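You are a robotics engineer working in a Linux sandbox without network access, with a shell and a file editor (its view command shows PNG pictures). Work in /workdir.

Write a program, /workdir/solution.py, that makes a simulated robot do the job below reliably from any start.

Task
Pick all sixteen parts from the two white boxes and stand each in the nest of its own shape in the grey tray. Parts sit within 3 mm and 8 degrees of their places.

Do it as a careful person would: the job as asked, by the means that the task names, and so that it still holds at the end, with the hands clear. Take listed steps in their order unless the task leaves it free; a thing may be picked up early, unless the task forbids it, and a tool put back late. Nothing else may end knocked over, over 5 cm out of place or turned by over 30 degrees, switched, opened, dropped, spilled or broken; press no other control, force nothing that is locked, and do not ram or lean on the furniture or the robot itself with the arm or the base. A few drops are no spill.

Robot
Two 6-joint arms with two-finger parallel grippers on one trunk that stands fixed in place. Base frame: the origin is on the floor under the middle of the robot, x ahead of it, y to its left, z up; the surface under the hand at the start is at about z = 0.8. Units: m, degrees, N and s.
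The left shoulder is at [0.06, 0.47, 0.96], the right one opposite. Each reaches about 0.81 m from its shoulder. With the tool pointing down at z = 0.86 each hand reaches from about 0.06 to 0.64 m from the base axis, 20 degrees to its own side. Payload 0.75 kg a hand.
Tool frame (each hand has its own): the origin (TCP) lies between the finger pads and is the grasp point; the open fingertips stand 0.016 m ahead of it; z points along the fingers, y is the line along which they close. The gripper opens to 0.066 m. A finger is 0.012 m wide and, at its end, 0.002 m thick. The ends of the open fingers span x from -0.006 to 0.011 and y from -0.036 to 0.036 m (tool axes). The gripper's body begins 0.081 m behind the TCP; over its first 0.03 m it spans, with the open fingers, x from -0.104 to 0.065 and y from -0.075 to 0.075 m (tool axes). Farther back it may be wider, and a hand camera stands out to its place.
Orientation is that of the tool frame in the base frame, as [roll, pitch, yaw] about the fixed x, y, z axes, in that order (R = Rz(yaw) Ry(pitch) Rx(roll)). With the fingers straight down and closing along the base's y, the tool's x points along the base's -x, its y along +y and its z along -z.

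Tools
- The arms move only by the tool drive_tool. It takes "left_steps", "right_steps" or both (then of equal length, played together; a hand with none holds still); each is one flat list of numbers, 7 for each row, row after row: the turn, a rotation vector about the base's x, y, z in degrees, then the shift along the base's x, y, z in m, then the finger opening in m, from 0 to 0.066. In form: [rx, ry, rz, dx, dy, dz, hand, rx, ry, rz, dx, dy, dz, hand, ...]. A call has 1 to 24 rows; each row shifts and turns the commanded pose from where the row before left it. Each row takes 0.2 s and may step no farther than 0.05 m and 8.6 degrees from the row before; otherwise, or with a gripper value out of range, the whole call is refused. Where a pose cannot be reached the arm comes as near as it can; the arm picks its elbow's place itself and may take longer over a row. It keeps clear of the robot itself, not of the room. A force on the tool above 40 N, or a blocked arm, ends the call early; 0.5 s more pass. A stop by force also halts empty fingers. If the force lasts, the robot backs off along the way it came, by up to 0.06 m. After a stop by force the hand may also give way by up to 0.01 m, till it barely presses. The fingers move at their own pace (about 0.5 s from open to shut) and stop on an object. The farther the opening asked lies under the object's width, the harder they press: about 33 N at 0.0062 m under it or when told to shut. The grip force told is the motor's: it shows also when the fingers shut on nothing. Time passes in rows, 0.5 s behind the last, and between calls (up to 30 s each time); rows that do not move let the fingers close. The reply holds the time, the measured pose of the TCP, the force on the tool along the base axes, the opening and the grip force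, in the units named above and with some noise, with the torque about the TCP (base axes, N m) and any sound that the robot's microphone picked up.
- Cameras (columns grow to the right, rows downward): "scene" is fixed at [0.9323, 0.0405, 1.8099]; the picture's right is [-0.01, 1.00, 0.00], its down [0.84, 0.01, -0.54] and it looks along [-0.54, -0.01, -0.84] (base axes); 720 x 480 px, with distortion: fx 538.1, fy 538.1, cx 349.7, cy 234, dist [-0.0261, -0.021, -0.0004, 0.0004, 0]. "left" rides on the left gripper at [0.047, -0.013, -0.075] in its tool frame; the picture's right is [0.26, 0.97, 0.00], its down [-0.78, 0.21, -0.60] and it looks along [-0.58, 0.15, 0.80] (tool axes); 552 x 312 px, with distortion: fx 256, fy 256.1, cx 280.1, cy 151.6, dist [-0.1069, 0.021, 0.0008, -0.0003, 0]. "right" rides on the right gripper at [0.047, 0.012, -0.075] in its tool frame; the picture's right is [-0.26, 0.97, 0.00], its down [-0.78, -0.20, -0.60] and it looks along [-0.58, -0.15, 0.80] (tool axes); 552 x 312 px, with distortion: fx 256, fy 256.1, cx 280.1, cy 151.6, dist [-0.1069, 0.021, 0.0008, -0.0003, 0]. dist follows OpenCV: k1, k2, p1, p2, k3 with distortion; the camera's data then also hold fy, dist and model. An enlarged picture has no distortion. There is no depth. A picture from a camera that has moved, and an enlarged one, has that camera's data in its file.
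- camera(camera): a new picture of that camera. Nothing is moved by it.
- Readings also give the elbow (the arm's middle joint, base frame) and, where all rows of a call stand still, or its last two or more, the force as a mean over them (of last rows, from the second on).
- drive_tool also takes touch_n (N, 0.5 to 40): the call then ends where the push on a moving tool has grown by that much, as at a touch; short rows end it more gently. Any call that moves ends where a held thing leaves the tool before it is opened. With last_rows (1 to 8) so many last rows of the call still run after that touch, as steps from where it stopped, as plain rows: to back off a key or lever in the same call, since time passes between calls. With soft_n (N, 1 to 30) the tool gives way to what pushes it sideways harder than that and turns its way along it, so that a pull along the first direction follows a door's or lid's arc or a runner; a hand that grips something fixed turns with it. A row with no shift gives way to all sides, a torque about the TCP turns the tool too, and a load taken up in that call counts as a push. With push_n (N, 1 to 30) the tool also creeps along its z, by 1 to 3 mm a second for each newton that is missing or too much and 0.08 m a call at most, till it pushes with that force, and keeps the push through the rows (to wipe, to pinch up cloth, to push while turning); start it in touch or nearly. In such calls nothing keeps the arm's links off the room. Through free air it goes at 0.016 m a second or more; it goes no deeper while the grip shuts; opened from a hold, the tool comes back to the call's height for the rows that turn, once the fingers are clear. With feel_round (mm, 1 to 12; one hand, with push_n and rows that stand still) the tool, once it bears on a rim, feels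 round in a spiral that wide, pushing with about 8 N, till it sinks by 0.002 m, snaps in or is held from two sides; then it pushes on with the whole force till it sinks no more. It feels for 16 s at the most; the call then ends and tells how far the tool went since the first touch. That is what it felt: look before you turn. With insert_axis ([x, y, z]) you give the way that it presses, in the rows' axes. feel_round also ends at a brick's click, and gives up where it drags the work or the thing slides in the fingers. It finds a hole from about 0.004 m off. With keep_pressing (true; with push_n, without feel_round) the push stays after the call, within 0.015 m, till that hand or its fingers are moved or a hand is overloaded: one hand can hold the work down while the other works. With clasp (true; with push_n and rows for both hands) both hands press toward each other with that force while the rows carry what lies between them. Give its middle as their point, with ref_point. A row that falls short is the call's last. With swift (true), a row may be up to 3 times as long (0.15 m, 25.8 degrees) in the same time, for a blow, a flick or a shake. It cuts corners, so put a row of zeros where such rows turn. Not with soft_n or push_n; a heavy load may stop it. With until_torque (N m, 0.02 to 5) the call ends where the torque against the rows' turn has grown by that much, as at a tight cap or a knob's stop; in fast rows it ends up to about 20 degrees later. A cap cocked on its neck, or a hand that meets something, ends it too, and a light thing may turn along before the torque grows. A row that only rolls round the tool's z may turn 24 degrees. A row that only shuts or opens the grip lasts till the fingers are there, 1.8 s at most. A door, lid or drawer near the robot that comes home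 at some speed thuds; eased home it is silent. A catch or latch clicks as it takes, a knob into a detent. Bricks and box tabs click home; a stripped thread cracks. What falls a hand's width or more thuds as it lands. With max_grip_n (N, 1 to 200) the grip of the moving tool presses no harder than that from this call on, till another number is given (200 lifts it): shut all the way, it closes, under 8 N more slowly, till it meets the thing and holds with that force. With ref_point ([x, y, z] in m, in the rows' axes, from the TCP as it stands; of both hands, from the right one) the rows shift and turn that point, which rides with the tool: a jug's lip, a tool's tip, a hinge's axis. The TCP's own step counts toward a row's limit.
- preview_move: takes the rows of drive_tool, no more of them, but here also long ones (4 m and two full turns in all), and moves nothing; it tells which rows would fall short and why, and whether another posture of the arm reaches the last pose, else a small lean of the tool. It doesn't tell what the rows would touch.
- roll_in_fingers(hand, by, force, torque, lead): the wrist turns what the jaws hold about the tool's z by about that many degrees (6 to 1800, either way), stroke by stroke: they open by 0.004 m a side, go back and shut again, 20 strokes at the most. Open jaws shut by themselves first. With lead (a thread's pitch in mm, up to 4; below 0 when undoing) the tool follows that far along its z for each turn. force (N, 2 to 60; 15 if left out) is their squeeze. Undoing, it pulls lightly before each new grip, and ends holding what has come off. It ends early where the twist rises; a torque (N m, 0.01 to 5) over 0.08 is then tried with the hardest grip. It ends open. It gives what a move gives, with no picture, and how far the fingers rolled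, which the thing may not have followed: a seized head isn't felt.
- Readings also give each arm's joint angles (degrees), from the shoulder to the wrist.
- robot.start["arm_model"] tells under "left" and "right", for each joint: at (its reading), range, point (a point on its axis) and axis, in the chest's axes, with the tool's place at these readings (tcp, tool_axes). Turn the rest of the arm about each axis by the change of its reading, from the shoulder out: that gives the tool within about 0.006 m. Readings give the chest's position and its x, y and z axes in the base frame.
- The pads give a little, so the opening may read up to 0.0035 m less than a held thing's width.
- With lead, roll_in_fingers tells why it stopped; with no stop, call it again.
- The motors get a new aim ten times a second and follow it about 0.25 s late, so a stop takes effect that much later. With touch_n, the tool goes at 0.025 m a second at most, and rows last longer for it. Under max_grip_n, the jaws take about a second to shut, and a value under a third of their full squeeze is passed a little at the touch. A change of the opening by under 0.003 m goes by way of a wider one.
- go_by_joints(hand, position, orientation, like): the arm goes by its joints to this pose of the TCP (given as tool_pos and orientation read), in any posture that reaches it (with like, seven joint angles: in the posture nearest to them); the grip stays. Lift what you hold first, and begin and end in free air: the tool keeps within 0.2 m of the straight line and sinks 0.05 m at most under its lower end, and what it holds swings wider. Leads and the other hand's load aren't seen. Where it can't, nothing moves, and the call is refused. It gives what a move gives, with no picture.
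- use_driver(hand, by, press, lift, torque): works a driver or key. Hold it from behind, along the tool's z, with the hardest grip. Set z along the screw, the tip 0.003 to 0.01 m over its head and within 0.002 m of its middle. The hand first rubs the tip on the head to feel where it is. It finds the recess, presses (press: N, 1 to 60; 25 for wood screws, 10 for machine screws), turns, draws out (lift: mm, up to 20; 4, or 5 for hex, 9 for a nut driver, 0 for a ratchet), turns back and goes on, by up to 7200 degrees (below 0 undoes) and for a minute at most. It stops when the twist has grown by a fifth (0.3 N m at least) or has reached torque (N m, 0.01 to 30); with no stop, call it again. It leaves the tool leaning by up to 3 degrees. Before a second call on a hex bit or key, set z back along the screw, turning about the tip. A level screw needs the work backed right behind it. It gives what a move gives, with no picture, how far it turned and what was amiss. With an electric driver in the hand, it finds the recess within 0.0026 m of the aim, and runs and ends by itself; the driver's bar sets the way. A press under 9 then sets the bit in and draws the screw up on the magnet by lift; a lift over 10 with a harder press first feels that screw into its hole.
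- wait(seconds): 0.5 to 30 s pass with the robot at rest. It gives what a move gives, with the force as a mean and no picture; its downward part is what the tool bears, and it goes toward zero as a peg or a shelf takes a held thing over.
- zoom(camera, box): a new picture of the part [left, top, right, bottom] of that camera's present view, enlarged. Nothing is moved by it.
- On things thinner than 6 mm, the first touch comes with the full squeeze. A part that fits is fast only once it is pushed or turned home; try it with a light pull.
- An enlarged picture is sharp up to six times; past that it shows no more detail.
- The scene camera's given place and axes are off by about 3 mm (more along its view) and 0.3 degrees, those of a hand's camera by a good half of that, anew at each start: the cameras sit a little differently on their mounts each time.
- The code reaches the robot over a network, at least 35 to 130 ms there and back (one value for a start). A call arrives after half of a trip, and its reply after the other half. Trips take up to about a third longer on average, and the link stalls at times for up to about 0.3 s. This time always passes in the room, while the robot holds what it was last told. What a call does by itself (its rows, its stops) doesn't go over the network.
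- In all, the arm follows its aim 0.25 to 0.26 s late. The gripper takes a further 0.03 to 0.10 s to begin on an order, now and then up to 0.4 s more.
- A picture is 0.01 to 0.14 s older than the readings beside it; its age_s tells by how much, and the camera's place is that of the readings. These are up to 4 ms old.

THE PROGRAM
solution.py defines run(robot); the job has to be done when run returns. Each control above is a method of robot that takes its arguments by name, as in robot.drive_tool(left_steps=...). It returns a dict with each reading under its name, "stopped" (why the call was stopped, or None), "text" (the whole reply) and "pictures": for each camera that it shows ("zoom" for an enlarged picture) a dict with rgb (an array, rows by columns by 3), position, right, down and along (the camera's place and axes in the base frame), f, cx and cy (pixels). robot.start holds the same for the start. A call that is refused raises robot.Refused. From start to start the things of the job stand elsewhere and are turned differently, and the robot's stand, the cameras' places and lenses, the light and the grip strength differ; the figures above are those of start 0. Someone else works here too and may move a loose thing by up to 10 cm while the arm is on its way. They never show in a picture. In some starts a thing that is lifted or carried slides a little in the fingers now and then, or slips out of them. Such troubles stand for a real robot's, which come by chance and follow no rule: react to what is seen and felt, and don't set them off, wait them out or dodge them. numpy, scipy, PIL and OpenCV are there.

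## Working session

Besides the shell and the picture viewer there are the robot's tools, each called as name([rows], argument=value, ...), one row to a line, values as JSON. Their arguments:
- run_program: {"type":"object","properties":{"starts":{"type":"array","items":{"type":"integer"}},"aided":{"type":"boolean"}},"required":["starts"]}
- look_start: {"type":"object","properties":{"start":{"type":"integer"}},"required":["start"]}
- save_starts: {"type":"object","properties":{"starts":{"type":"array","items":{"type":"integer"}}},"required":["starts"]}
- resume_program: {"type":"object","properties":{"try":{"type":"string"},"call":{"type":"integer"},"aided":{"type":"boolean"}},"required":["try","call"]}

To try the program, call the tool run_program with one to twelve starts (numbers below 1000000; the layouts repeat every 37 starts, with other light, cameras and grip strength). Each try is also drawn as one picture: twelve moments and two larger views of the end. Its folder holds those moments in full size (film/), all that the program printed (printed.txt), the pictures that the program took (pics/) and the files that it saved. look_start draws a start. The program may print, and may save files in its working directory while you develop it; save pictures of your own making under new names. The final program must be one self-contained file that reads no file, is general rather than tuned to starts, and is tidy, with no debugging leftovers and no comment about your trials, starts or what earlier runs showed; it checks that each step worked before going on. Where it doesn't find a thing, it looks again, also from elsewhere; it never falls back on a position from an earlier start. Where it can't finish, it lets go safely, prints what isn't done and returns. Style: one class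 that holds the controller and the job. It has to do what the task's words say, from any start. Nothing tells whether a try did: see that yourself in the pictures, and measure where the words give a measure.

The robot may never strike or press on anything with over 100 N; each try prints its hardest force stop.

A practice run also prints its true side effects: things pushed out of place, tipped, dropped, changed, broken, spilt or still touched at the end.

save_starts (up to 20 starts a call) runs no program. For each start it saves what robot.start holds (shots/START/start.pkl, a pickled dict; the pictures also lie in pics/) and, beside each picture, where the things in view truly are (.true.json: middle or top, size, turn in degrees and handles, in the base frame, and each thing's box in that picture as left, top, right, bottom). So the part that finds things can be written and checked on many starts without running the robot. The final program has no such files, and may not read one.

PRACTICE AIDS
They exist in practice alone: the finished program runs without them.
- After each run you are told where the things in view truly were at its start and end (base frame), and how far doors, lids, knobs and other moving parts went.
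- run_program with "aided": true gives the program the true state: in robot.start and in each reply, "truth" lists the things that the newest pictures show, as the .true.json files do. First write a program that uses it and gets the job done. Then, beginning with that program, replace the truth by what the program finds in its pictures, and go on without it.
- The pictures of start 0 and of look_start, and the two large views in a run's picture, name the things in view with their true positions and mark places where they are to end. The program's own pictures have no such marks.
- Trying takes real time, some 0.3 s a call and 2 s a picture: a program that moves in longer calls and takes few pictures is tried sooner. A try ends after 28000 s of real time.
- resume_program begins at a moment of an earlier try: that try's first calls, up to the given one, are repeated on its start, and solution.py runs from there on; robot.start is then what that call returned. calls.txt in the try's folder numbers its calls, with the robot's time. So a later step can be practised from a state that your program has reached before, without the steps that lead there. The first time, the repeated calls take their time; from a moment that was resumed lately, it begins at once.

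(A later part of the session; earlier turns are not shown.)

```bash
cd /workdir && cat src/d_arm.py src/e_plan.py
```

```text
# ---------------------------------------------------------------- arms

SHOULDER = np.array([0.06, 0.47, 0.96])
LINKS = np.array([(0, 0, 0), (59.55, 0, 300), (0, 0, 200), (0, 0, 100), (0, 0, 70), (0, 0, 129.8)]) * MM
UPPER_ARM, FOREARM, HAND = np.linalg.norm(LINKS[1]), LINKS[2:4, 2].sum(), LINKS[4:, 2].sum()
JOINT_RANGE = np.array([(-100, 125), (-70, 65), (30, 160), (-125, 125), (18, 120), (-167, 167)]) * DEG
FRICTION = np.array([(0.16, 0.2, 0.42, 0.13, 0.21, 0.15), (0, 1.25, 0, 0, 0, 0)]) * DEG  # fixed, and per metre of lever
DROOP = np.array([0, 2.4, 1.3, 0.7, 0.8, 0]) * DEG  # how far a joint hangs below its command, per metre of lever
PARKED = np.array([0, -36, 125, 0, 91, 0]) * DEG
FULLY_OPEN = 66 * MM
PALM_MARGIN = 6 * MM

# Expected size of an arm's errors: joint offsets, sag per metre of lever, shift of its base, camera mount.
ERROR_SPREAD = np.r_[[0.04] * 6, [0.03] * 6, 0.006, 0.006, 0.002, [0.002] * 3, [0.004] * 3]
SIGHTING_SPREAD = np.r_[[0.8 * MM] * 3, [0.25 * DEG] * 3]

# Sections of a finger (mm): place along the tool's z, span in x, span in y from the pad outward.
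FINGER = np.vstack([grid(xs, ys, [z]) for z, xs, ys in (
    (16, (-1.5, 7.5), (0, 2)), (-3.5, (-9, 13.5), (0, 10)), (-25, (-17.5, 20), (3.5, 18.5)),
    (-52, (-28, 28), (5.5, 27)), (-75, (-20, 20), (7, 27)))]) * MM


def shell(body):
    """Points on the surface of a block."""
    points = grid(*[np.linspace(a, b, round((b - a) / (18 * MM)) + 1) for a, b in zip(body.low, body.high)])
    return points[((points == body.low) | (points == body.high)).any(1)]


def make_palm(side):
    """The hand without its fingers, as bodies and as points: rail, motor, handle, camera and wrist."""
    blocks = [block(*np.array(corners) * (1, side, 1) * MM) for corners in (
        ((-19, -76, -101), (19, 76, -75)), ((-37, -22, -135), (31, 22, -101)),
        ((-115, -26, -138), (-62, 26, -96)), ((39, -27, -96), (65, -1, -70)))]
    wrist = solid(np.vstack([at_height(regular(40, 12), z) * MM for z in range(-240, -134, 21)]))
    return Record(bodies=blocks + [wrist], points=np.vstack([shell(body) for body in blocks] + [wrist.corners]))


FINGER_POINTS = np.vstack([FINGER] + [along(a, b, 6 * MM) for a, b in zip(FINGER, FINGER[4:])])


def fingers(opening):
    return [solid((FINGER + Y * opening / 2) * (1, side, 1)) for side in (1, -1)]


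def finger_points(opening):
    return np.vstack([(FINGER_POINTS + Y * opening / 2) * (1, side, 1) for side in (1, -1)])


def clearance(arm, T, points, bodies, limit):
    """The room, up to a limit, that the bench and the bodies leave for the palm and for points in the tool's frame."""
    points, palm, wide = apply(T, points), apply(T, arm.palm.points), limit + PALM_MARGIN
    bodies = nearby(np.vstack([points, palm]), bodies, wide)
    room = min(distances(palm, bodies, wide).min(), palm[:, 2].min() - BENCH_Z)
    corners = [body.corners for body in nearby(palm, bodies, wide)]
    if corners:
        room = min(room, distances(apply(inverse(T), np.vstack(corners)), arm.palm.bodies, wide).min())
    return min(room - PALM_MARGIN, distances(points, bodies, limit).min(), points[:, 2].min() - BENCH_Z)


def read_pose(name, reply):
    return pose(Rotation.from_euler("xyz", reply[name + "_orientation"], degrees=True).as_matrix(), reply[name + "_tool_pos"])


def make_arm(name, side, start):
    return Record(name=name, side=side, shoulder=SHOULDER * (1, side, 1), axes=[-side * Z, Y, Y, -side * Z, Y, -side * Z],
                  mount=inverse(read_pose(name, start)) @ camera_pose(start["pictures"][name]), grey=np.ones(3),
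                  errors=np.zeros(len(ERROR_SPREAD)), certainty=None,
                  palm=make_palm(side), aim=None, opening=FULLY_OPEN, load=None, calibrated=False)


def forward(arm, joints):
    """The nominal tool pose, and the lever that a weight at the tool has about each joint."""
    T, hinges = shift(arm.shoulder), []
    for angle, axis, link in zip(joints, arm.axes, LINKS):
        hinges.append((T[:3, :3] @ axis, T[:3, 3]))
        T = T @ turn(axis * angle) @ shift(link)
    return T, np.array([axis[1] * (T[0, 3] - point[0]) - axis[0] * (T[1, 3] - point[1]) for axis, point in hinges])


def backward(arm, T):
    """The nominal joint angles for a tool pose, or for an array of them. Out of reach the elbow is nearly straight."""
    wrist = T[..., :3, 3] - HAND * T[..., :3, 2] - arm.shoulder
    heading, span = np.arctan2(wrist[..., 1], wrist[..., 0]), np.linalg.norm(wrist, axis=-1)
    elbow = np.arccos(np.clip((span ** 2 - UPPER_ARM ** 2 - FOREARM ** 2) / (2 * UPPER_ARM * FOREARM), -1, 0.99))
    upper = np.arccos(wrist[..., 2] / span) - np.arctan2(FOREARM * np.sin(elbow), UPPER_ARM + FOREARM * np.cos(elbow))
    crook = np.arctan2(LINKS[1, 0], LINKS[1, 2])
    x, y, z = T[..., 0, :3], T[..., 1, :3], T[..., 2, :3]
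    cos, sin = np.cos(heading)[..., None], np.sin(heading)[..., None]
    x, y = cos * x + sin * y, cos * y - sin * x
    cos, sin = np.cos(upper + elbow)[..., None], np.sin(upper + elbow)[..., None]
    x, z = cos * x - sin * z, cos * z + sin * x
    return np.stack([-arm.side * heading, upper - crook, elbow + crook, -arm.side * np.arctan2(y[..., 2], x[..., 2]),
                     np.arccos(np.clip(z[..., 2], -1, 1)), -arm.side * np.arctan2(z[..., 1], -z[..., 0])], -1)


def command_for(arm, joints):
    """The command that would hold the joints at these readings if they had no friction."""
    return joints - DROOP * forward(arm, joints)[1]


def dead_band(arm, joints):
    """How far friction makes each moving joint trail its command."""
    return FRICTION[0] + FRICTION[1] * abs(forward(arm, joints)[1])


def bend(arm, joints, errors):
    return errors[:6] + errors[6:12] * forward(arm, joints)[1]


def true_pose(arm, joints, errors=None):
    """Where the tool really is at these joint readings."""
    errors = arm.errors if errors is None else errors
    return shift(errors[12:15]) @ forward(arm, joints + bend(arm, joints, errors))[0]


def joints_for(arm, T):
    """The joint readings at which the tool really has this pose."""
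    joints = backward(arm, shift(-arm.errors[12:15]) @ T)
    return joints - bend(arm, joints - bend(arm, joints, arm.errors), arm.errors)


def lens(arm, errors=None):
    """The hand camera's pose in the tool's frame."""
    errors = arm.errors if errors is None else errors
    return arm.mount @ motion(errors[15:], np.zeros(3))


def learn_errors(arm, camera):
    """Improve the arm's error model with the pose that its camera is found to have."""
    def miss(errors):
        return difference(camera, true_pose(arm, arm.joints, errors) @ lens(arm, errors)) / SIGHTING_SPREAD

    errors = arm.errors
    for _ in range(3):
        left = miss(errors)
        jacobian = np.stack([(left - miss(errors + nudge)) / 1e-5 for nudge in 1e-5 * np.eye(len(errors))], 1)
        certainty = arm.certainty + jacobian.T @ jacobian
        errors = errors + np.linalg.solve(certainty, jacobian.T @ left + arm.certainty @ (arm.errors - errors))
    arm.errors, arm.certainty = errors, certainty


def strain(arm, poses, leeway=0.0):
    """How awkward tool poses are for the arm; infinite where it cannot take them."""
    joints = backward(arm, shift(-arm.errors[12:15]) @ poses)
    possible = ((joints > JOINT_RANGE[:, 0] - leeway) & (joints < JOINT_RANGE[:, 1] + leeway)).all(-1) & (poses[..., 2, 2] < -0.3)
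    cost = (np.arccos(np.clip(-poses[..., 2, 2], -1, 1)) / (16 * DEG)) ** 2 + 3 * ramp(joints[..., 2], 50 * DEG, 30 * DEG)
    return np.where(possible, cost + (joints[..., 3] / (50 * DEG)) ** 2 + (joints[..., 5] / (110 * DEG)) ** 4, np.inf)


def leaning(arm, point, lean, sway, roll):
    """The attitude of a tool that leans outward and sideways at a point, by angles in degrees."""
    heading = turn(aligning(X, unit((point - arm.shoulder) * (1, 1, 0))))
    return heading @ turn(X * sway * DEG) @ turn(Y * (180 - lean) * DEG) @ turn(Z * roll * DEG)


def lookout(arm, point, lean, sway, roll):
    """A leaning tool's pose at a point, or as near to it as the arm comes."""
    outward, attitude = unit((point - arm.shoulder) * (1, 1, 0)), leaning(arm, point, lean, sway, roll)
    poses = np.array([shift(point - outward * back) @ attitude for back in np.arange(0, 0.4, 0.01)])
    return poses[np.isfinite(strain(arm, poses)).argmax()]


# ---------------------------------------------------------------- planning

RISE = 56 * MM
LONGEST_ROW = (0.05, 8.6 * DEG)
PAD_X = 2.5 * MM
SIGHT = unit(np.array([-0.53, 0, 1]))  # from the hand's camera to its pads
FINGER_GAPS = ((7 * MM, 0), (4.5 * MM, 1.5), (3 * MM, 4))  # from an open finger to the part, with the cost of each
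BITES = ((9 * MM, 0), (13 * MM, 5))  # where along the tool's z the pads hold, with the cost of each
LEANS = np.arange(-67.5, 68, 7.5)  # of the tool against the part's axis, in degrees
STAGING_COST, EDGE_COST, DRAG_COST = 12, 16, 15  # of putting a part down on its way, of doing so at the bench's edge, of a drag
UPRIGHT_COST = 45  # what it may take to get a part that stands in the open to its nest
DRAG_OPENING = 2 * MM


def make_grip(shape, angle, middle, width, lean, bite, cost, firm=True):
    """A way of holding a part near its top: the tool's pose in the part's frame, the width and a cost."""
    height = 0 if abs(lean) == 90 else shape.height / 2 - 7 * MM
    pad = shift(np.r_[middle, height]) @ turn(Z * (angle - 90) * DEG) @ turn(Y * (180 + lean) * DEG)
    aspect = np.arccos(abs(pad[2, :3] @ SIGHT)) / DEG  # the camera judges a part worst end on and from the side
    cost += 3 * ramp(aspect, 22, 6) + 2.5 * ramp(aspect, 45, 58)
    return Record(pose=pad @ shift((-PAD_X, 0, -bite)), width=width, cost=cost, firm=firm)


def make_grips(shape):
    """A part's usual grips and, for tight places, costly ones from any direction and by its two ends.

    The part may turn in a grip that is not firm.
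    """
    grips = [make_grip(shape, angle + facing, np.array(middle) * MM, width * MM, lean, bite, cost + extra)
             for angle, middle, width, cost in shape.pinches for facing in ((0, 180) if shape.turns % 2 else (0,))
             for lean in np.r_[LEANS, 90, -90] for bite, extra in BITES]
    for angle in range(0, 360 // shape.turns, 15):
        reach = shape.outline @ arc(1, [angle * DEG])[0]
        first, second = (shape.outline[abs(reach - end) < 0.3 * MM].mean(0) for end in (reach.min(), reach.max()))
        firm = np.ptp(reach) > np.cos(8 * DEG) * np.linalg.norm(first - second)
        grips += [make_grip(shape, angle, (first + second) / 2, np.ptp(reach), lean, bite, (14 if firm else 28) + extra, firm)
                  for lean in LEANS for bite, extra in BITES]
        grips += [Record(pose=turn(Z * angle * DEG) @ turn(X * np.pi / 2) @ shift((-PAD_X, 0, -bite)), width=shape.height,
                         cost=8 + extra, firm=True) for bite, extra in BITES]
    return grips


GRIPS = {kind: make_grips(shape) for kind, shape in KINDS.items()}


def backed(T, distance):
    """A tool pose, or an array of them, drawn back and a little up, along the faces of its pads."""
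    result = T.copy()
    result[..., :3, 3] += distance * unit(Z - T[..., 2:3, 1] * T[..., :3, 1] - 4 * T[..., :3, 2])
    return result


def crowding(arm, T, opening, bodies):
    """The cost of going to a tool pose and up from it, by how near the hand, but for its very tips, passes to other things."""
    between = grid((-2 * MM, 8 * MM), np.linspace(-0.5, 0.5, 31) * opening, (4 * MM, 14 * MM))
    if distances(apply(T, between), bodies, MM).min() < -0.5 * MM:
        return np.inf
    points, room = np.minimum(finger_points(opening), (1, 1, 13 * MM)), 10 * MM
    for P in [T] + [P for way in RISE * np.array([0.25, 0.6, 1]) for P in (backed(T, way), shift(Z * way) @ T)]:
        room = clearance(arm, P, points, bodies, room)
        if room < -2 * MM:
            return np.inf
    return 30 * ((10 * MM - room) / (9 * MM)) ** 2 + 15 * max(-room / MM, 0)


def best_hold(arm, grip, poses, costs, bodies):
    """Of a part's possible poses, the one that is best held with a grip, and the opening to use there."""
    best = Record(cost=np.inf)
    for index in np.argsort(costs):
        for gap, extra in FINGER_GAPS:
            if costs[index] + extra < best.cost:
                opening = grip.width + 2 * gap
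                cost = costs[index] + extra + crowding(arm, poses[index] @ grip.pose, opening, bodies)
                if cost < best.cost:
                    best = Record(cost=cost, index=index, pose=poses[index], opening=opening)
    return best


def twins(shape, poses):
    return (np.reshape(poses, (-1, 1, 4, 4)) @ shape.symmetries).reshape(-1, 4, 4)


def hold_strain(arm, tools, leeway=0.0):
    return strain(arm, np.array([tools, backed(tools, RISE), shift(Z * RISE) @ tools]), leeway).max(0)


def setbacks(cell, tools):
    """The cost of going to tool poses like those that have failed."""
    return 12 * sum(abs((tools - failed) * (1, 1, 1, 25)).max((-2, -1)) < 0.4 for failed in cell.failures)


def moved_to(part, T):
    return Record(kind=part.kind, shape=part.shape, pose=T)


def ways_to_take(cell, arms, part, limit):
    """Each hand and grip that reaches a part, with the cost of doing so in each of the part's look-alike poses."""
    grips, poses = [grip for grip in GRIPS[part.kind] if grip.cost <= max(limit, 0)], twins(part.shape, [part.pose])
    tools = poses @ np.array([grip.pose for grip in grips])[:, None]
    return [Record(arm=arm, part=part, grip=grip, poses=poses, costs=costs + grip.cost, start=None)
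            for arm in arms for grip, costs in zip(grips, hold_strain(arm, tools) + setbacks(cell, tools))
            if costs.min() + grip.cost < limit]


def plan_move(ways, goals, bodies, limit):
    """The cheapest of the ways to take a part to one of some goal poses, or None above the cost limit."""
    if not ways or not goals:
        return None
    ends, options, best = twins(ways[0].part.shape, goals), [], None
    for side in (1, -1):
        own = [way for way in ways if way.arm.side == side and (way.start.cost if way.start else way.costs.min()) < limit]
        if own:
            options += zip(own, hold_strain(own[0].arm, ends @ np.array([way.grip.pose for way in own])[:, None]))
    for way, leaving in sorted(options, key=lambda option: option[0].costs.min() + option[1].min()):
        if way.costs.min() + leaving.min() >= limit:
            break
        way.start = way.start or best_hold(way.arm, way.grip, way.poses, way.costs, bodies)
        if way.start.cost + leaving.min() < limit:
            end = best_hold(way.arm, way.grip, ends, leaving, bodies)
            if way.start.cost + end.cost < limit:
                limit = way.start.cost + end.cost
                best = Record(cost=limit, arm=way.arm, part=way.part, grip=way.grip, start=way.start, end=end, nest=None, drag=None)
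    return best


def plan_nesting(cell, arms, part, nests, bodies, limit):
    ways = [way for way in ways_to_take(cell, arms, part, limit) if way.grip.firm]
    move = plan_move(ways, [seat(cell.tray, nest) for nest in nests], bodies, limit)
    if move:
        move.nest = nests[move.end.index // len(part.shape.symmetries)]
    return move


def free_spots(cell, bodies, near, count, margin=0.07):
    """Clear places on the bench or in a box, a margin from its edge and a little apart, that lie near all of some points."""
    local = grid(np.arange(margin, 0.27, 0.005), np.arange(0.06, BENCH_SIZE[1] - 0.06, 0.01), [12 * MM])
    spots = apply(cell.bench, local)
    room = np.minimum(distances(spots, bodies, 50 * MM), local[:, 0] + 6 * MM)
    spots, room = spots[room > 18 * MM], room[room > 18 * MM]
    spots, chosen = spots[np.argsort(np.linalg.norm(spots[:, None] - near, axis=2).max(1) - 3 * room)], []
    while len(spots) and len(chosen) < count:
        chosen.append(spots[0])
        spots = spots[np.linalg.norm(spots - spots[0], axis=1) > 0.07]
    return chosen


def resting_poses(cell, shape, spots, rotations, bodies):
    """The poses, with the given rotations, in which a part would be clear of other things at the spots."""
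    poses = [shift(np.r_[spot[:2], floor_height(cell, spot) - lowest(shape, R)]) @ R for spot in spots for R in rotations]
    return [T for T in poses if distances(apply(T, shape.skin), bodies, 9 * MM).min() > 4.5 * MM]


def steady_attitudes(shape, lying):
    return attitudes(shape, "lying" if lying else "standing", 30 * DEG)


def is_lying(T):
    return tilt(T) > 50 * DEG


def ways_to_rest(cell, arm, spots, bodies):
    """Poses in which an arm can put its load down: steady ones if there are any, else just as it is held."""
    shape, held = arm.load.shape, arm.load.held
    as_held = [leaning(arm, spot, 10, 0, roll) @ pose(held[:3, :3]) for spot in spots[:1] for roll in (-90, 0, 90)]
    for rotations in (steady_attitudes(shape, False), steady_attitudes(shape, True), as_held):
        poses = resting_poses(cell, shape, spots, rotations, bodies)
        if poses and best_release(arm, poses, bodies).cost < 60:
            return poses
    return [shift(Z * 6 * MM) @ T for T in poses]


def best_release(arm, goals, bodies):
    """Of some goal poses for an arm's load, the handiest as it is now held."""
    grip, ends = Record(pose=inverse(arm.load.held), width=arm.width + 2 * MM), twins(arm.load.shape, goals)
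    return best_hold(arm, grip, ends, hold_strain(arm, ends @ grip.pose, 5 * DEG), bodies)


def cost_from(cell, arms, part, T, nests, bodies, limit):
    """The cost of getting a part from a pose to its nest. One that is lying now may be stood up on the way."""
    moved = moved_to(part, T)
    move = plan_nesting(cell, arms, moved, nests, bodies, min(limit, 70))
    if move or not is_lying(part.pose):
        return move.cost if move else np.inf
    if not is_lying(T):
        return UPRIGHT_COST
    limit = min(limit - STAGING_COST - UPRIGHT_COST, 75)
    upright = resting_poses(cell, part.shape, [T[:3, 3]], steady_attitudes(part.shape, False), bodies)
    move = plan_move(ways_to_take(cell, arms, moved, limit), upright, bodies, limit)
    return move.cost + STAGING_COST + UPRIGHT_COST if move else np.inf


def plan_staging(cell, arms, part, nests, bodies, limit):
    """A move to a clear place from which the part, held afresh by either hand, gets to its nest."""
    places, shoulders = [part.pose[:3, 3]] + [seat(cell.tray, nest)[:3, 3] for nest in nests], [arm.shoulder for arm in arms]
    spots = free_spots(cell, bodies, shoulders, 3) + free_spots(cell, bodies, shoulders, 4, margin=0.02)
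    for near, count in [(places, 1), (places[:1], 2)] + [([box[:3, 3]], 1) for box in cell.boxes]:
        spots += free_spots(cell, bodies, near, count)
    ways, best = ways_to_take(cell, arms, part, limit), None
    for lying in {False, is_lying(part.pose)}:
        for T in resting_poses(cell, part.shape, spots, steady_attitudes(part.shape, lying), bodies):
            toll = STAGING_COST + EDGE_COST * ramp((inverse(cell.bench) @ T)[0, 3], 0.065, 0.03)
            move = plan_move(ways, [T], bodies, limit - toll)
            if move:
                move.cost += toll + cost_from(cell, arms, part, T, nests, bodies, limit - toll - move.cost)
                if move.cost < limit:
                    best, limit = move, move.cost - 1
    return best


def cost_to_take(cell, arms, part, bodies, limit):
    move = plan_move(ways_to_take(cell, arms, part, limit), [part.pose], bodies, 2 * limit)
    return min(move.start.cost, limit) if move else limit


def slide_length(cell, part, way, bodies):
    """How far, up to a limit, a part can slide along a way on the surface that bears it."""
    skin, floor = apply(shift(Z * 3 * MM) @ part.pose, part.shape.skin), floor_height(cell, part.pose[:3, 3])
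    least = distances(skin, bodies, 5 * MM).min() - 1.5 * MM
    for length in np.arange(3, 52, 3) * MM:
        ahead = part.pose[:3, 3] + way * (length + 12 * MM)
        if distances(skin + way * length, bodies, 5 * MM).min() < least or floor_height(cell, ahead) != floor or not on_bench(cell, ahead):
            break
    return length - 3 * MM


def fingertips_on(part, way, attitude):
    """The tool pose in which the fingertips rest on a part's top, behind its middle as it slides along a way."""
    skin, tips = apply(part.pose, part.shape.skin), apply(attitude, finger_points(DRAG_OPENING))
    top = skin[skin[:, 2] > skin[:, 2].max() - 2 * MM]
    spot = top.mean(0) + 0.55 * way * ((top - top.mean(0)) @ way).min()
    return shift(spot - tips[tips[:, 2].argmin()]) @ attitude


def plan_drag(cell, arms, part):
    """A stroke of the fingertips on its top that slides a hemmed-in part to where it is much easier to grip, or None."""
    bodies, best = obstacles(cell, part), None
    limit = cost_to_take(cell, arms, part, bodies, 150) - DRAG_COST
    for way in at_height(regular(1, 16), 0):
        length = slide_length(cell, part, way, bodies)
        end = moved_to(part, shift(way * length) @ part.pose)
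        end.cost = cost_to_take(cell, arms, end, bodies, limit) if length > 14 * MM else np.inf
        for arm in arms if end.cost < limit else ():
            for angles in grid(range(0, 49, 12), (-30, -15, 0, 15, 30), range(-150, 151, 30)):
                T = fingertips_on(part, way, leaning(arm, part.pose[:3, 3], *angles))
                tools = np.array([T, shift(way * length) @ T])
                cost = end.cost + hold_strain(arm, tools).max() + setbacks(cell, T) + 10 * abs(T[2, 1])
                if cost < limit:
                    cost += max(crowding(arm, tool, DRAG_OPENING, bodies) for tool in tools)
                if cost < limit:
                    limit, start = cost, Record(pose=part.pose, opening=DRAG_OPENING, cost=cost - end.cost)
                    best = Record(arm=arm, part=part, grip=Record(pose=inverse(part.pose) @ T, width=0),
                                  start=start, end=end, nest=None, drag=way * length)
    return best


def nests_in_the_way(cell, arms):
    """The nests to leave for later, since their parts would hinder the filling of a more awkward one."""
    def cost(nest, filled):
        part = Record(kind=NESTS[nest][0], shape=KINDS[NESTS[nest][0]], pose=seat(cell.tray, nest))
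        bodies = obstacles(Record(**{**vars(cell), "parts": [], "filled": filled - {nest}}))
        easy = cost_to_take(cell, arms, part, bodies, 13)
        return easy if easy < 13 else cost_to_take(cell, arms, part, bodies, 90)

    costs = {nest: (cost(nest, ALL_NESTS), cost(nest, cell.filled)) for nest in ALL_NESTS - cell.filled}
    return {other for nest, (last, now) in costs.items() if last > max(30, now + 5)
            for other in costs if costs[other] < costs[nest] and cost(nest, cell.filled | {other}) > now + 2}


def plan_next(cell, arms, parts, postponed):
    """The easiest move of one of the parts: straight to a nest, by way of a clear place, or out of a tight one."""
    nests = {kind: sorted(set(free_nests(cell, kind)) - postponed) for kind in KINDS}
    parts = [part for part in parts if nests[part.kind]]
    for limit in (14, 45, np.inf):
        best = None
        for plan in (plan_nesting, plan_staging):
            for part in parts:
                if plan is plan_nesting or limit > STAGING_COST + 2:
                    best = plan(cell, arms, part, nests[part.kind], obstacles(cell, part), limit) or best
                    limit = best.cost if best else limit
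        if best:
            return best.start.cost > 2 * DRAG_COST and plan_drag(cell, arms, best.part) or best
    return next(filter(None, (plan_drag(cell, arms, part) for part in parts)), None)


def paced(arm, aims, pace):
    """Steps of the commanded pose, one for each row, that pass through joint commands at a share of full speed."""
    def steps_through(commands):
        poses = [forward(arm, command)[0] for command in commands]
        steps = np.array([difference(after, before) for before, after in zip(poses, poses[1:])])
        return steps, (np.linalg.norm(steps.reshape(-1, 2, 3), axis=2) / LONGEST_ROW).max(1) + 1e-6

    marks = np.r_[0, np.cumsum(steps_through(aims)[1])]
    count = int(marks[-1] / (0.7 * pace))
    speeds = np.r_[0.4, np.ones(count), 0.6, 0.25] if count else np.ones(1)
    times = np.r_[0, np.cumsum(speeds)] / speeds.sum() * marks[-1]
    steps, shares = steps_through(np.transpose([np.interp(times, marks, angles) for angles in np.transpose(aims)]))
    splits = np.ceil(shares + 0.01).astype(int)
    return np.repeat(steps / splits[:, None], splits, 0)


def straight(arm, a, b):
    """Joint readings along the straight line between two tool poses, without the first."""
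    twist = difference(b, a)
    count = int(max(np.linalg.norm(twist[:3]) / (15 * MM), np.linalg.norm(twist[3:]) / (5 * DEG))) + 1
    return [joints_for(arm, motion(twist * i / count, a[:3, 3]) @ a) for i in range(1, count + 1)]


def swing(arm, a, b):
    """Joint readings along an even turn of the joints between two tool poses, at an evenly changing height."""
    first, last = joints_for(arm, a), joints_for(arm, b)
    count = int(abs((last - first) * (1, 1, 1, 0.6, 0.6, 0.3)).max() / (2.5 * DEG)) + 1
    path = []
    for share in np.arange(1, count + 1) / count:
        T = true_pose(arm, first + share * (last - first))
        T[2, 3] = a[2, 3] + share * (b[2, 3] - a[2, 3])
        path.append(joints_for(arm, T))
    return path


def plan_route(arm, target, points, bodies):
    """A low route of joint readings to a tool pose that keeps the hand off the bodies, and the least room on it."""
    here = true_pose(arm, arm.joints)
    retreats = [np.array(way) * MM for way in ((0, 0, 0), (-70, 0, 0), (-50, 70, 0), (-50, -50, 0), (-140, 0, 0))]
    detours = [(3 * up + np.linalg.norm(a) + np.linalg.norm(b), a + up * Z, b + up * Z)
               for up in (0, 14 * MM, 40 * MM, 90 * MM) for a in retreats for b in retreats]
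    wanted = min(clearance(arm, T, points, bodies, 8 * MM) + 8 * MM for T in (here, target))
    best = (np.inf, None, 0)
    for length, out, back in sorted(detours, key=lambda detour: detour[0]):
        if length >= best[0]:
            break
        a, b = shift(out) @ here, shift(back) @ target
        path = straight(arm, here, a) + swing(arm, a, b) + straight(arm, b, target)
        room = np.array([clearance(arm, true_pose(arm, joints), points, bodies, wanted) for joints in path])
        beyond = np.maximum(JOINT_RANGE[:, 0] - path, path - JOINT_RANGE[:, 1]).max() - 6 * DEG
        cost = length + 1000 * np.square(wanted - room).sum() + 100 * np.maximum(-room, 0).sum() + 10 * max(beyond, 0)
        if cost < best[0]:
            best = cost, path, room.min()
    return best[1:]
```

```bash
cd /workdir && cat src/f_job.py
```

```text
# ---------------------------------------------------------------- the job

# Views of the tray for calibrating an arm: height of the tool, then its lean, sway and roll in degrees.
CALIBRATION_VIEWS = ((0.97, 10, 0, 0), (0.93, 0, -12, 70), (0.91, 28, 0, 140), (0.90, -8, 0, 0), (0.92, 15, 12, -80))

# Expected shift and turn of the tray as a hand sees it and of a part that stands on the bench;
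# then, in the tool's frame, of a part that has shifted in the fingers and of one that has not.
TRAY_SPREAD = np.r_[np.array([2, 2, 0.3]) * MM, np.array([0.1, 0.1, 0.15]) * DEG]
PART_SPREAD = np.r_[np.array([20, 20, 0.5]) * MM, np.array([0.15, 0.15, 20]) * DEG]
LOAD_SPREAD = np.r_[np.array([2, 2, 0.7]) * MM, np.array([0.5, 1, 5]) * DEG]
STEADY_SPREAD = np.r_[np.array([0.3, 0.3, 0.1]) * MM, np.array([0.15, 0.3, 0.2]) * DEG]

# Where to aim (mm) after each landing on a nest's rim: away from the hand's camera, and across its view.
FEELERS = ((0, 0), (-1.1, 0), (1.1, 0), (0, 1.1), (0, -1.1), (-2.2, 0), (2.2, 0))

PATIENCE = 8  # rounds in a row that may seat no part


class Job:
    """The controller of both arms and the job. A step that fails raises RuntimeError and leads to a new survey."""

    def __init__(self, robot):
        self.robot = robot
        self.arms = [make_arm("left", 1, robot.start), make_arm("right", -1, robot.start)]
        self.scene_camera = camera_pose(robot.start["pictures"]["scene"])
        self.scene, self.views, self.first_views = None, [], {}
        self.cell = Record(tray=None, bench=None, boxes=[], parts=[], filled=set(), failures=[], phantoms=[])
        self.read(robot.start)
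        for arm in self.arms:
            arm.aim = command_for(arm, arm.joints)

    # ------------------------------------------------------------ moving

    def read(self, reply):
        for arm in self.arms:
            arm.joints = backward(arm, read_pose(arm.name, reply))
            arm.width = reply[arm.name + "_width"]

    def drive(self, arm, path, pace, learning):
        """Follow a path of joint readings, leading each joint by its dead band.

        The robot does not report its command. The estimate of it takes up a share (learning) of what the move missed.
        """
        aims, expected = [arm.aim], command_for(arm, arm.joints)
        band = dead_band(arm, arm.joints)
        lead = np.clip(arm.aim - expected, -band, band)
        for before, after in zip([arm.joints] + path, path):
            band = dead_band(arm, after)
            lead = np.clip(lead + 8 * (after - before), -band, band)
            aims.append(command_for(arm, after) + lead)
            expected = np.clip(expected, aims[-1] - band, aims[-1] + band)
        reply = self.play(arm, paced(arm, aims, pace))
        if arm.joints[2] < JOINT_RANGE[2, 0]:  # a stretched arm settles late
            self.read(self.robot.wait(seconds=0.7))
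        arm.aim = aims[-1] + (1 if "out of reach" in reply["text"] else learning) * (command_for(arm, arm.joints) - expected)

    def play(self, arm, steps):
        rows = np.c_[steps[:, 3:] / DEG, steps[:, :3], np.full(len(steps), min(arm.opening, FULLY_OPEN))]
        for first in range(0, len(rows), 24):
            reply = self.robot.drive_tool(**{arm.name + "_steps": rows[first:first + 24].ravel().tolist()})
            self.read(reply)
            if reply["stopped"]:
                arm.aim = command_for(arm, arm.joints)
                raise RuntimeError(f"the {arm.name} arm was stopped ({reply['stopped']})")
        return reply

    def set_fingers(self, arm, opening):
        arm.opening = opening
        self.play(arm, np.zeros((2, 6)))

    def steer(self, arm, target, pace=0.4, pressing=False):
        """Go straight to a tool pose nearby, or as near to it as the arm reaches."""
        self.drive(arm, straight(arm, true_pose(arm, arm.joints), target), pace, 0 if pressing else 0.3)

    def travel(self, arm, target):
        """Go round all known things to a tool pose, slowly where the way is narrow."""
        points = finger_points(max(arm.width, arm.opening))
        if arm.load:
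            points = np.vstack([points, apply(arm.load.held, arm.load.shape.skin)])
        path, room = plan_route(arm, target, points, [] if self.cell.bench is None else obstacles(self.cell))
        self.drive(arm, path, 1 if room > 7 * MM else 0.4, 0.5)

    def park(self, but=None):
        for arm in self.arms:
            if arm is not but and abs(arm.joints - PARKED).max() > 8 * DEG:
                self.travel(arm, true_pose(arm, PARKED))

    # ------------------------------------------------------------ looking

    def scene_view(self):
        grey = self.scene.grey if self.scene else np.ones(3)
        self.scene = make_view(self.robot.camera(camera="scene")["pictures"]["scene"], self.scene_camera, grey)

    def zoom(self, centre, half):
        """An enlarged scene view of a patch of the bench, or None if it lies outside the picture."""
        corners = centre + grid((-half[0], half[0]), (-half[1], half[1]), (-22 * MM, 26 * MM))
        pixels = np.clip(project(self.scene, corners), 0, self.scene.size)
        if np.ptp(pixels, axis=0).min() < 20:
            return None
        reply = self.robot.zoom(camera="scene", box=np.r_[pixels.min(0), pixels.max(0)].tolist())
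        return make_view(reply["pictures"]["zoom"], self.scene_camera, self.scene.grey)

    def tray_view(self, tray):
        return self.zoom(tray[:3, 3], abs(tray[:2, :2]) @ TRAY_SIZE[:2] / 2) or self.scene

    def hand_view(self, arm):
        """A new view of the hand's camera, with the fingers that block some of it."""
        tool = true_pose(arm, arm.joints)
        view = make_view(self.robot.camera(camera=arm.name)["pictures"][arm.name], tool @ lens(arm), arm.grey)
        view.fingers = placed(tool, fingers(arm.width))
        return view

    def find_tray(self):
        """Find the empty tray, and correct the scene camera's pose so that the tray lies flat on the bench."""
        self.scene_view()
        guess = spot_tray(self.scene)
        view = self.tray_view(guess)
        tray = search_tray(view, guess, [], 24)
        if tray is None:
            raise RuntimeError("the tray was not found")
        level = motion(np.r_[0, 0, 0, aligning(tray[:3, 2], Z)], self.scene_camera[:3, 3])
        correction = shift(Z * (TRAY_Z - (level @ tray)[2, 3])) @ level
        self.scene_camera = self.scene.camera = view.camera = correction @ self.scene_camera
        self.cell.tray = correction @ tray
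        self.scene.grey = view.grey = tray_tint(view, self.cell.tray, [])
        return view

    def follow_tray(self):
        """See whether the tray is still in its place, and if not, where it is now."""
        self.scene_view()
        cell, edges = self.cell, tray_edges(self.cell.filled)
        for moved in (False, True):
            guess = spot_outline(self.scene, edges[::3], cell.tray, 0.12, np.arange(-45, 46, 2) * DEG) if moved else cell.tray
            view = self.tray_view(guess)
            tray = fit(view, lambda _: edges, guess, LEVEL, (8, 6, 4, 3, 2))
            if edge_support(view, *image_edges(view, tray, edges)[1:])[0] > 0.42:
                if abs(apply(tray, edges[:, 0]) - apply(cell.tray, edges[:, 0])).max() > 1.5 * MM:
                    cell.tray, self.first_views = tray, {}
                return view
        raise RuntimeError("the tray was not found")

    def locate_furniture(self):
        cell = self.cell
        if cell.bench is None:
            cell.bench = spot_outline(self.scene, BENCH_EDGES, shift(np.r_[cell.tray[:2, 3] - (0.16, 0.59), BENCH_Z]), 0.15)
        cell.boxes = [spot_outline(self.scene, BOX_EDGES, cell.bench @ shift((0.15, y, 0)), 0.11, np.arange(-8, 9, 2) * DEG)
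                      for y in (0.28, 0.905)]

    def add_view(self, view, seeds):
        view.seeds = seeds[in_picture(view, project(view, seeds)) & on_bench(self.cell, seeds)]
        if len(view.seeds):
            self.views.append(view)

    def survey(self):
        """Find the tray, the furniture, the filled nests and the loose parts with the scene camera."""
        cell = self.cell
        self.park()
        view = self.find_tray() if cell.tray is None else self.follow_tray()
        self.locate_furniture()
        cell.filled = {nest for nest in range(len(NESTS)) if is_seated(view, cell.tray, nest)}
        cell.parts, self.views = [], []
        if missing_kinds(cell, []):
            for centre in apply(cell.bench, grid((0.115, 0.355), np.arange(0.085, BENCH_SIZE[1], 0.21), [TRAY_SIZE[2]])):
                view = self.zoom(centre, (0.16, 0.135))
                if view:
                    view.before = self.first_views.setdefault(tuple(centre), view)
                    self.add_view(view, centre + SEED_STEP * grid(np.arange(-3.5, 4), range(-3, 4), [0]))
            cell.parts = find_parts(cell, self.views)

    def sweep(self):
        """Look over the whole bench with the hands, for parts that the scene camera does not show."""
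        cell = self.cell
        seeds = apply(cell.bench, grid(*[np.arange(10 * MM, size, SEED_STEP) for size in BENCH_SIZE], [TRAY_SIZE[2]]))
        for arm in self.arms:
            self.park(but=arm)
            arm.opening = FULLY_OPEN
            for side, depth in grid((0.08, 0.24, 0.4, 0.54), (-0.04, 0.08, 0.2)):
                point = apply(cell.bench, np.array([depth, BENCH_SIZE[1] / 2 + side * arm.side, 0.105]))
                self.travel(arm, lookout(arm, point, 60 * max(depth, 0), 0, 0))
                view = self.hand_view(arm)
                self.add_view(view, seeds[np.linalg.norm(seeds - view.camera[:3, 3], axis=1) < 0.25 + 0.3 * depth])
        cell.parts = find_parts(cell, self.views)

    def calibrate(self, arm):
        """Learn where the hand really is from a few looks at the tray, which has to stay in its place meanwhile."""
        place, sightings = self.cell.tray, 0
        arm.errors, arm.certainty = np.zeros(len(ERROR_SPREAD)), np.diag(ERROR_SPREAD ** -2.0)
        for height, lean, sway, roll in CALIBRATION_VIEWS:
            self.travel(arm, lookout(arm, np.r_[place[:2, 3] + (0, 0.05 * arm.side), height], lean, sway, roll))
            view = self.hand_view(arm)
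            screens = view.fingers + part_bodies(self.cell)
            tray = search_tray(view, place, screens, 32 if sightings else 56)
            if tray is not None and (sightings < 2 or np.linalg.norm((tray - place)[:3, 3]) < 14 * MM):
                learn_errors(arm, place @ inverse(tray) @ view.camera)
                if not sightings:
                    arm.grey = tray_tint(view, tray, screens)
                sightings += 1
        self.park()
        self.follow_tray()
        if self.cell.tray is not place:
            raise RuntimeError("the tray has moved")
        if sightings < 3:
            raise RuntimeError(f"the {arm.name} hand did not see the tray")
        arm.calibrated = True

    def see_part(self, arm, part, window):
        """Update a loose part's pose from the hand's camera."""
        view, T = self.hand_view(arm), part.pose
        screens = view.fingers + [body for body in obstacles(self.cell, part)
                                  if hidden(T[None, :3, 3], view.camera[:3, 3], [body], 45 * MM)[0]]
        plain = tilt(T) < 5 * DEG and floor_height(self.cell, T[:3, 3]) < TRAY_Z
        guesses = [motion(np.r_[part.ray * depth * window, Z * yaw * DEG], T[:3, 3]) @ T
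                   for depth in ((0,) if plain else (0, -1, 1)) for yaw in (0, -8, 8)]
        match = match_part(view, part.shape, guesses, window, PART_SPREAD if plain else UNBOUND / 4, screens, prior=T)
        if match.score < (0.42 if plain and part.score > SURE else 0.52):
            self.cell.phantoms.append(part)
            raise RuntimeError(f"the {part.kind} is not where it was seen")
        part.pose = nearest_twin(part.shape, match.pose, T)

    def see_load(self, arm, view, fresh=False):
        """Update the pose of the held part in the tool's frame."""
        load, pads = arm.load, 9 * MM * Z
        if arm.width < 8 * MM:
            raise RuntimeError(f"the {load.kind} is not in the fingers")
        view = Record(**{**vars(view), "camera": lens(arm)})
        screens = fingers(arm.width) + placed(inverse(true_pose(arm, arm.joints)) @ self.cell.tray, [TRAY_BODY])
        steady = match_part(view, load.shape, [load.taken], 0, STEADY_SPREAD, screens, prior=load.taken, pivot=pads)
        match = match_part(view, load.shape, [load.taken], 3 * MM, LOAD_SPREAD, screens, prior=load.taken, pivot=pads)
        if match.score < 0.68:
            guesses = [motion(np.r_[Z * slide * MM, Y * pitch * DEG], pads) @ load.taken @ turn(Z * spin * DEG)
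                       for slide, pitch, spin in grid((0, 6), (0, -10, 10, -22, 22), range(-45, 46, 15))]
            moved = match_part(view, load.shape, guesses, 6 * MM, 3 * LOAD_SPREAD, screens, keep=6, pivot=pads)
            match = moved if moved.evidence > 1.25 * match.evidence else match
        if max(match.score, steady.score) < 0.4:
            raise RuntimeError(f"the {load.kind} is not seen in the fingers")
        if fresh or match.evidence > 1.08 * steady.evidence:
            load.held = load.taken = nearest_twin(load.shape, match.pose, load.taken)
        else:
            load.held = steady.pose

    def see_tray(self, arm, view, tray, nest):
        """The tray's pose as the hand sees it near a nest, given where it was seen before."""
        screens = view.fingers + part_bodies(self.cell)
        if arm.load:
            screens += placed(true_pose(arm, arm.joints) @ arm.load.held, arm.load.shape.bodies)
        seen = fit(view, lambda T: nest_edges(view, T, screens), tray, TRAY_SPREAD, (10, 7, 5, 3, 2.5, 2.5),
                   pivot=(tray @ NESTS[nest][1])[:3, 3], signed=True)
        count, support = tray_support(view, seen, screens)
        if count > 12 and support < 0.5:
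            raise RuntimeError("the tray is not where it was seen")
        return seen if count * support > 10 else tray

    # ------------------------------------------------------------ handling

    def approach(self, move):
        """Go near a part and look at it. Tells whether it lies as the move assumed."""
        arm, part = move.arm, move.part
        self.park(but=arm)
        part.pose, arm.opening = move.start.pose, move.start.opening
        self.travel(arm, backed(part.pose @ move.grip.pose, RISE))
        self.see_part(arm, part, 12 * MM)
        change = np.linalg.norm(difference(part.pose, move.start.pose).reshape(2, 3), axis=1)
        return (change < (9 * MM, 9 * DEG)).all()

    def reach(self, arm, part, grip):
        """Bring the open fingers to their place at a part."""
        for _ in range(4):
            near = backed(part.pose @ grip.pose, 20 * MM)
            self.steer(arm, near, 0.3)
            if np.linalg.norm((true_pose(arm, arm.joints) - near)[:3, 3]) > 9 * MM:
                raise RuntimeError(f"the way to the {part.kind} is blocked")
            self.see_part(arm, part, 4 * MM)
            miss = (inverse(part.pose @ grip.pose) @ true_pose(arm, arm.joints))[1, 3]
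            if abs(miss) < max(arm.opening - grip.width, 6 * MM) / 5:
                break
        for _ in range(3):
            self.steer(arm, part.pose @ grip.pose, 0.25)
            miss = np.linalg.norm(difference(part.pose @ grip.pose, true_pose(arm, arm.joints))[:3])
            if not 2.5 * MM < miss < 8 * MM:
                break
        if miss > 6 * MM:
            raise RuntimeError(f"the fingers did not get round the {part.kind}")

    def drag(self, arm, part, way):
        """Slide a part along a way under the fingertips."""
        tool = true_pose(arm, arm.joints)
        pressed = shift(-Z * 6 * MM) @ tool
        self.drive(arm, straight(arm, tool, pressed) + straight(arm, pressed, shift(way) @ pressed), 0.1, 0)
        self.steer(arm, shift(Z * 10 * MM) @ true_pose(arm, arm.joints))
        self.release(arm, arm.opening)
        part.pose = shift(way) @ part.pose
        self.see_part(arm, part, 12 * MM)

    def pick(self, arm, part, grip):
        opening = arm.opening
        part.held = part.taken = inverse(true_pose(arm, arm.joints)) @ part.pose
        self.set_fingers(arm, 0)
        if not 11 * MM < arm.width < grip.width + 4 * MM:
            self.cell.phantoms.append(part)
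            self.release(arm, opening)
            raise RuntimeError(f"the fingers did not close on the {part.kind}")
        self.cell.parts = [other for other in self.cell.parts if other is not part]
        arm.load = part
        self.steer(arm, shift(Z * RISE) @ true_pose(arm, arm.joints))
        self.see_load(arm, self.hand_view(arm), fresh=True)

    def carry(self, arm, goals):
        """Bring the held part over the handiest of some goal poses, and return that choice."""
        end = best_release(arm, goals, obstacles(self.cell))
        if end.cost == np.inf:
            raise RuntimeError(f"the {arm.load.kind} cannot be put down there as it is held")
        self.travel(arm, shift(Z * RISE) @ end.pose @ inverse(arm.load.held))
        return end

    def release(self, arm, opening):
        arm.load = None
        self.set_fingers(arm, opening)
        self.steer(arm, backed(true_pose(arm, arm.joints), RISE))

    def insert(self, arm, nest):
        """Line the held part up just over its nest, lower it in, let go and check that it stands there."""
        cell, load = self.cell, arm.load
        end = self.carry(arm, [seat(cell.tray, nest)])
        foot = -Z * np.sign(end.pose[2, 2]) * load.shape.height / 2
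        tray, landings = cell.tray, 0
        for attempt in range(30):
            view, tool = self.hand_view(arm), true_pose(arm, arm.joints)
            self.see_load(arm, view)
            tray = self.see_tray(arm, view, tray, nest)
            feeler = MM * np.dot(FEELERS[landings % len(FEELERS)], [np.cross(tool[:3, 1], Z), tool[:3, 1]])
            goal = shift(feeler) @ nearest_twin(load.shape, seat(tray, nest), tool @ load.held)
            miss = apply(tool @ load.held, foot) - apply(goal, foot)
            gap, aside = miss[2] - NEST_DEPTH, np.linalg.norm(miss[:2])
            askew = np.linalg.norm(difference(tool @ load.held, goal)[3:])
            hover = shift(Z * (NEST_DEPTH + 4 * MM)) @ goal @ inverse(load.held)
            if gap < -4.5 * MM and aside < 4 * MM and askew < 10 * DEG:
                break
            if strain(arm, hover, 8 * DEG) == np.inf:
                raise RuntimeError(f"the {load.kind} has turned too far in the fingers")
            if gap < 0 and (aside > 1.5 * MM or askew > 3 * DEG):
                self.steer(arm, shift(Z * (4 * MM - gap)) @ tool)
            elif gap > 8 * MM or aside > (0.9 + 0.03 * attempt) * MM or askew > 2.5 * DEG:
                self.steer(arm, hover)
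            else:
                self.steer(arm, shift(-Z * (gap + 9 * MM) - miss * (0.5, 0.5, 0)) @ tool, 0.15, pressing=True)
                if apply(true_pose(arm, arm.joints) @ load.held, foot)[2] > tray[2, 3] - 4.5 * MM:
                    self.steer(arm, shift(Z * 4 * MM) @ true_pose(arm, arm.joints))
                    landings += 1
        else:
            raise RuntimeError(f"the {load.kind} did not go into its nest")
        room = apply(tool, finger_points(end.opening))[:, 2].min() - tray[2, 3] - 2 * MM
        self.steer(arm, shift(-Z * min(room, miss[2] + 2.5 * MM)) @ tool, 0.15, pressing=True)
        self.release(arm, end.opening)
        cell.filled.add(nest)
        view = self.hand_view(arm)
        if not is_seated(view, self.see_tray(arm, view, tray, nest), nest):
            raise RuntimeError(f"the {load.kind} is not seen standing in its nest")

    def set_down(self, arm, goals):
        """Put the held part down on the bench in one of some poses."""
        load = arm.load
        end = self.carry(arm, goals)
        with suppress(RuntimeError):
            self.see_load(arm, self.hand_view(arm))
        tool = end.pose @ inverse(load.held)
        self.steer(arm, shift(Z * 8 * MM) @ tool)
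        for depth in np.array([3, 7, 11]) * MM:
            self.steer(arm, shift(-Z * depth) @ tool, 0.15, pressing=True)
            if true_pose(arm, arm.joints)[2, 3] > tool[2, 3] - depth + MM:
                break
        self.release(arm, end.opening)
        load.pose = end.pose
        self.cell.parts.append(load)
        self.see_part(arm, load, 8 * MM)

    def transfer(self, move):
        try:
            if not self.approach(move):
                return
            self.reach(move.arm, move.part, move.grip)
            if move.drag is not None:
                self.drag(move.arm, move.part, move.drag)
                return
            self.pick(move.arm, move.part, move.grip)
        except RuntimeError:
            self.cell.failures.append(move.start.pose @ move.grip.pose)
            raise
        if move.nest is None:
            self.set_down(move.arm, [move.end.pose])
        else:
            self.insert(move.arm, move.nest)

    def free_hands(self):
        """Draw the hands up and put down whatever they still hold."""
        self.read(self.robot.wait(seconds=0.5))
        for arm in self.arms:
            tool = true_pose(arm, arm.joints)
            if arm.opening == 0 and (arm.width < 8 * MM or not arm.load):
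                arm.load = None
                self.set_fingers(arm, arm.width + 12 * MM)
            if tool[2, 3] < BENCH_Z + 0.075:
                way = min(BENCH_Z + 0.1 - tool[2, 3], RISE)
                self.steer(arm, shift(Z * way) @ tool if arm.load else backed(tool, way))
            if arm.load:
                with suppress(RuntimeError):
                    self.follow_tray()
                bodies = obstacles(self.cell)
                spots = free_spots(self.cell, bodies, [tool[:3, 3]], 8)
                self.set_down(arm, ways_to_rest(self.cell, arm, spots, bodies))

    # ------------------------------------------------------------ the whole job

    def seat_parts(self, parts):
        """Move the parts until none of them is left or can be moved. Tells whether there was any move."""
        cell, arms = self.cell, self.arms
        for count in range(3 * len(parts) + 3):
            left = [part for part in parts if id(part) in map(id, cell.parts)]
            move = left and (plan_next(cell, arms, left, nests_in_the_way(cell, arms)) or plan_next(cell, arms, left, set()))
            if not move:
                break
            self.transfer(move)
        return count > 0

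    def work(self, thorough):
        """One round: survey the bench and seat the parts that were found. Tells whether the survey found all seated."""
        cell = self.cell
        self.free_hands()
        self.survey()
        if len(cell.filled) == len(NESTS):
            return True
        for arm in self.arms:
            if not arm.calibrated:
                self.calibrate(arm)
        # A part that lies on the tray hides nests, so it gets a round of its own. Doubtful sightings come last.
        sure = [part for part in cell.parts if part.score > SURE]
        strays = [part for part in sure if floor_height(cell, part.pose[:3, 3]) == TRAY_Z]
        if not self.seat_parts(strays) and not self.seat_parts(sure):
            if missing_kinds(cell, sure if thorough else cell.parts):
                self.sweep()
            self.seat_parts(cell.parts)
            cell.phantoms += cell.parts
        return False

    def run(self):
        troubles = RuntimeError, self.robot.Refused
        most, fruitless = 0, 0
        while fruitless < PATIENCE:
            try:
                if self.work(thorough=fruitless % 2 == 1):
                    print("All sixteen parts stand in their nests.")
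                    return
            except troubles as trouble:
                print(f"Looking again, because {trouble}.")
            fruitless = 0 if len(self.cell.filled) > most else fruitless + 1
            most = max(most, len(self.cell.filled))
        for step in (self.free_hands, self.free_hands, self.park):
            with suppress(*troubles):
                step()
        empty = [kind for nest, (kind, _) in enumerate(NESTS) if nest not in self.cell.filled]
        print("Not done:", "no part in the nest for " + ", ".join(empty) if empty else "the last check of the tray failed")


def run(robot):
    Job(robot).run()
```

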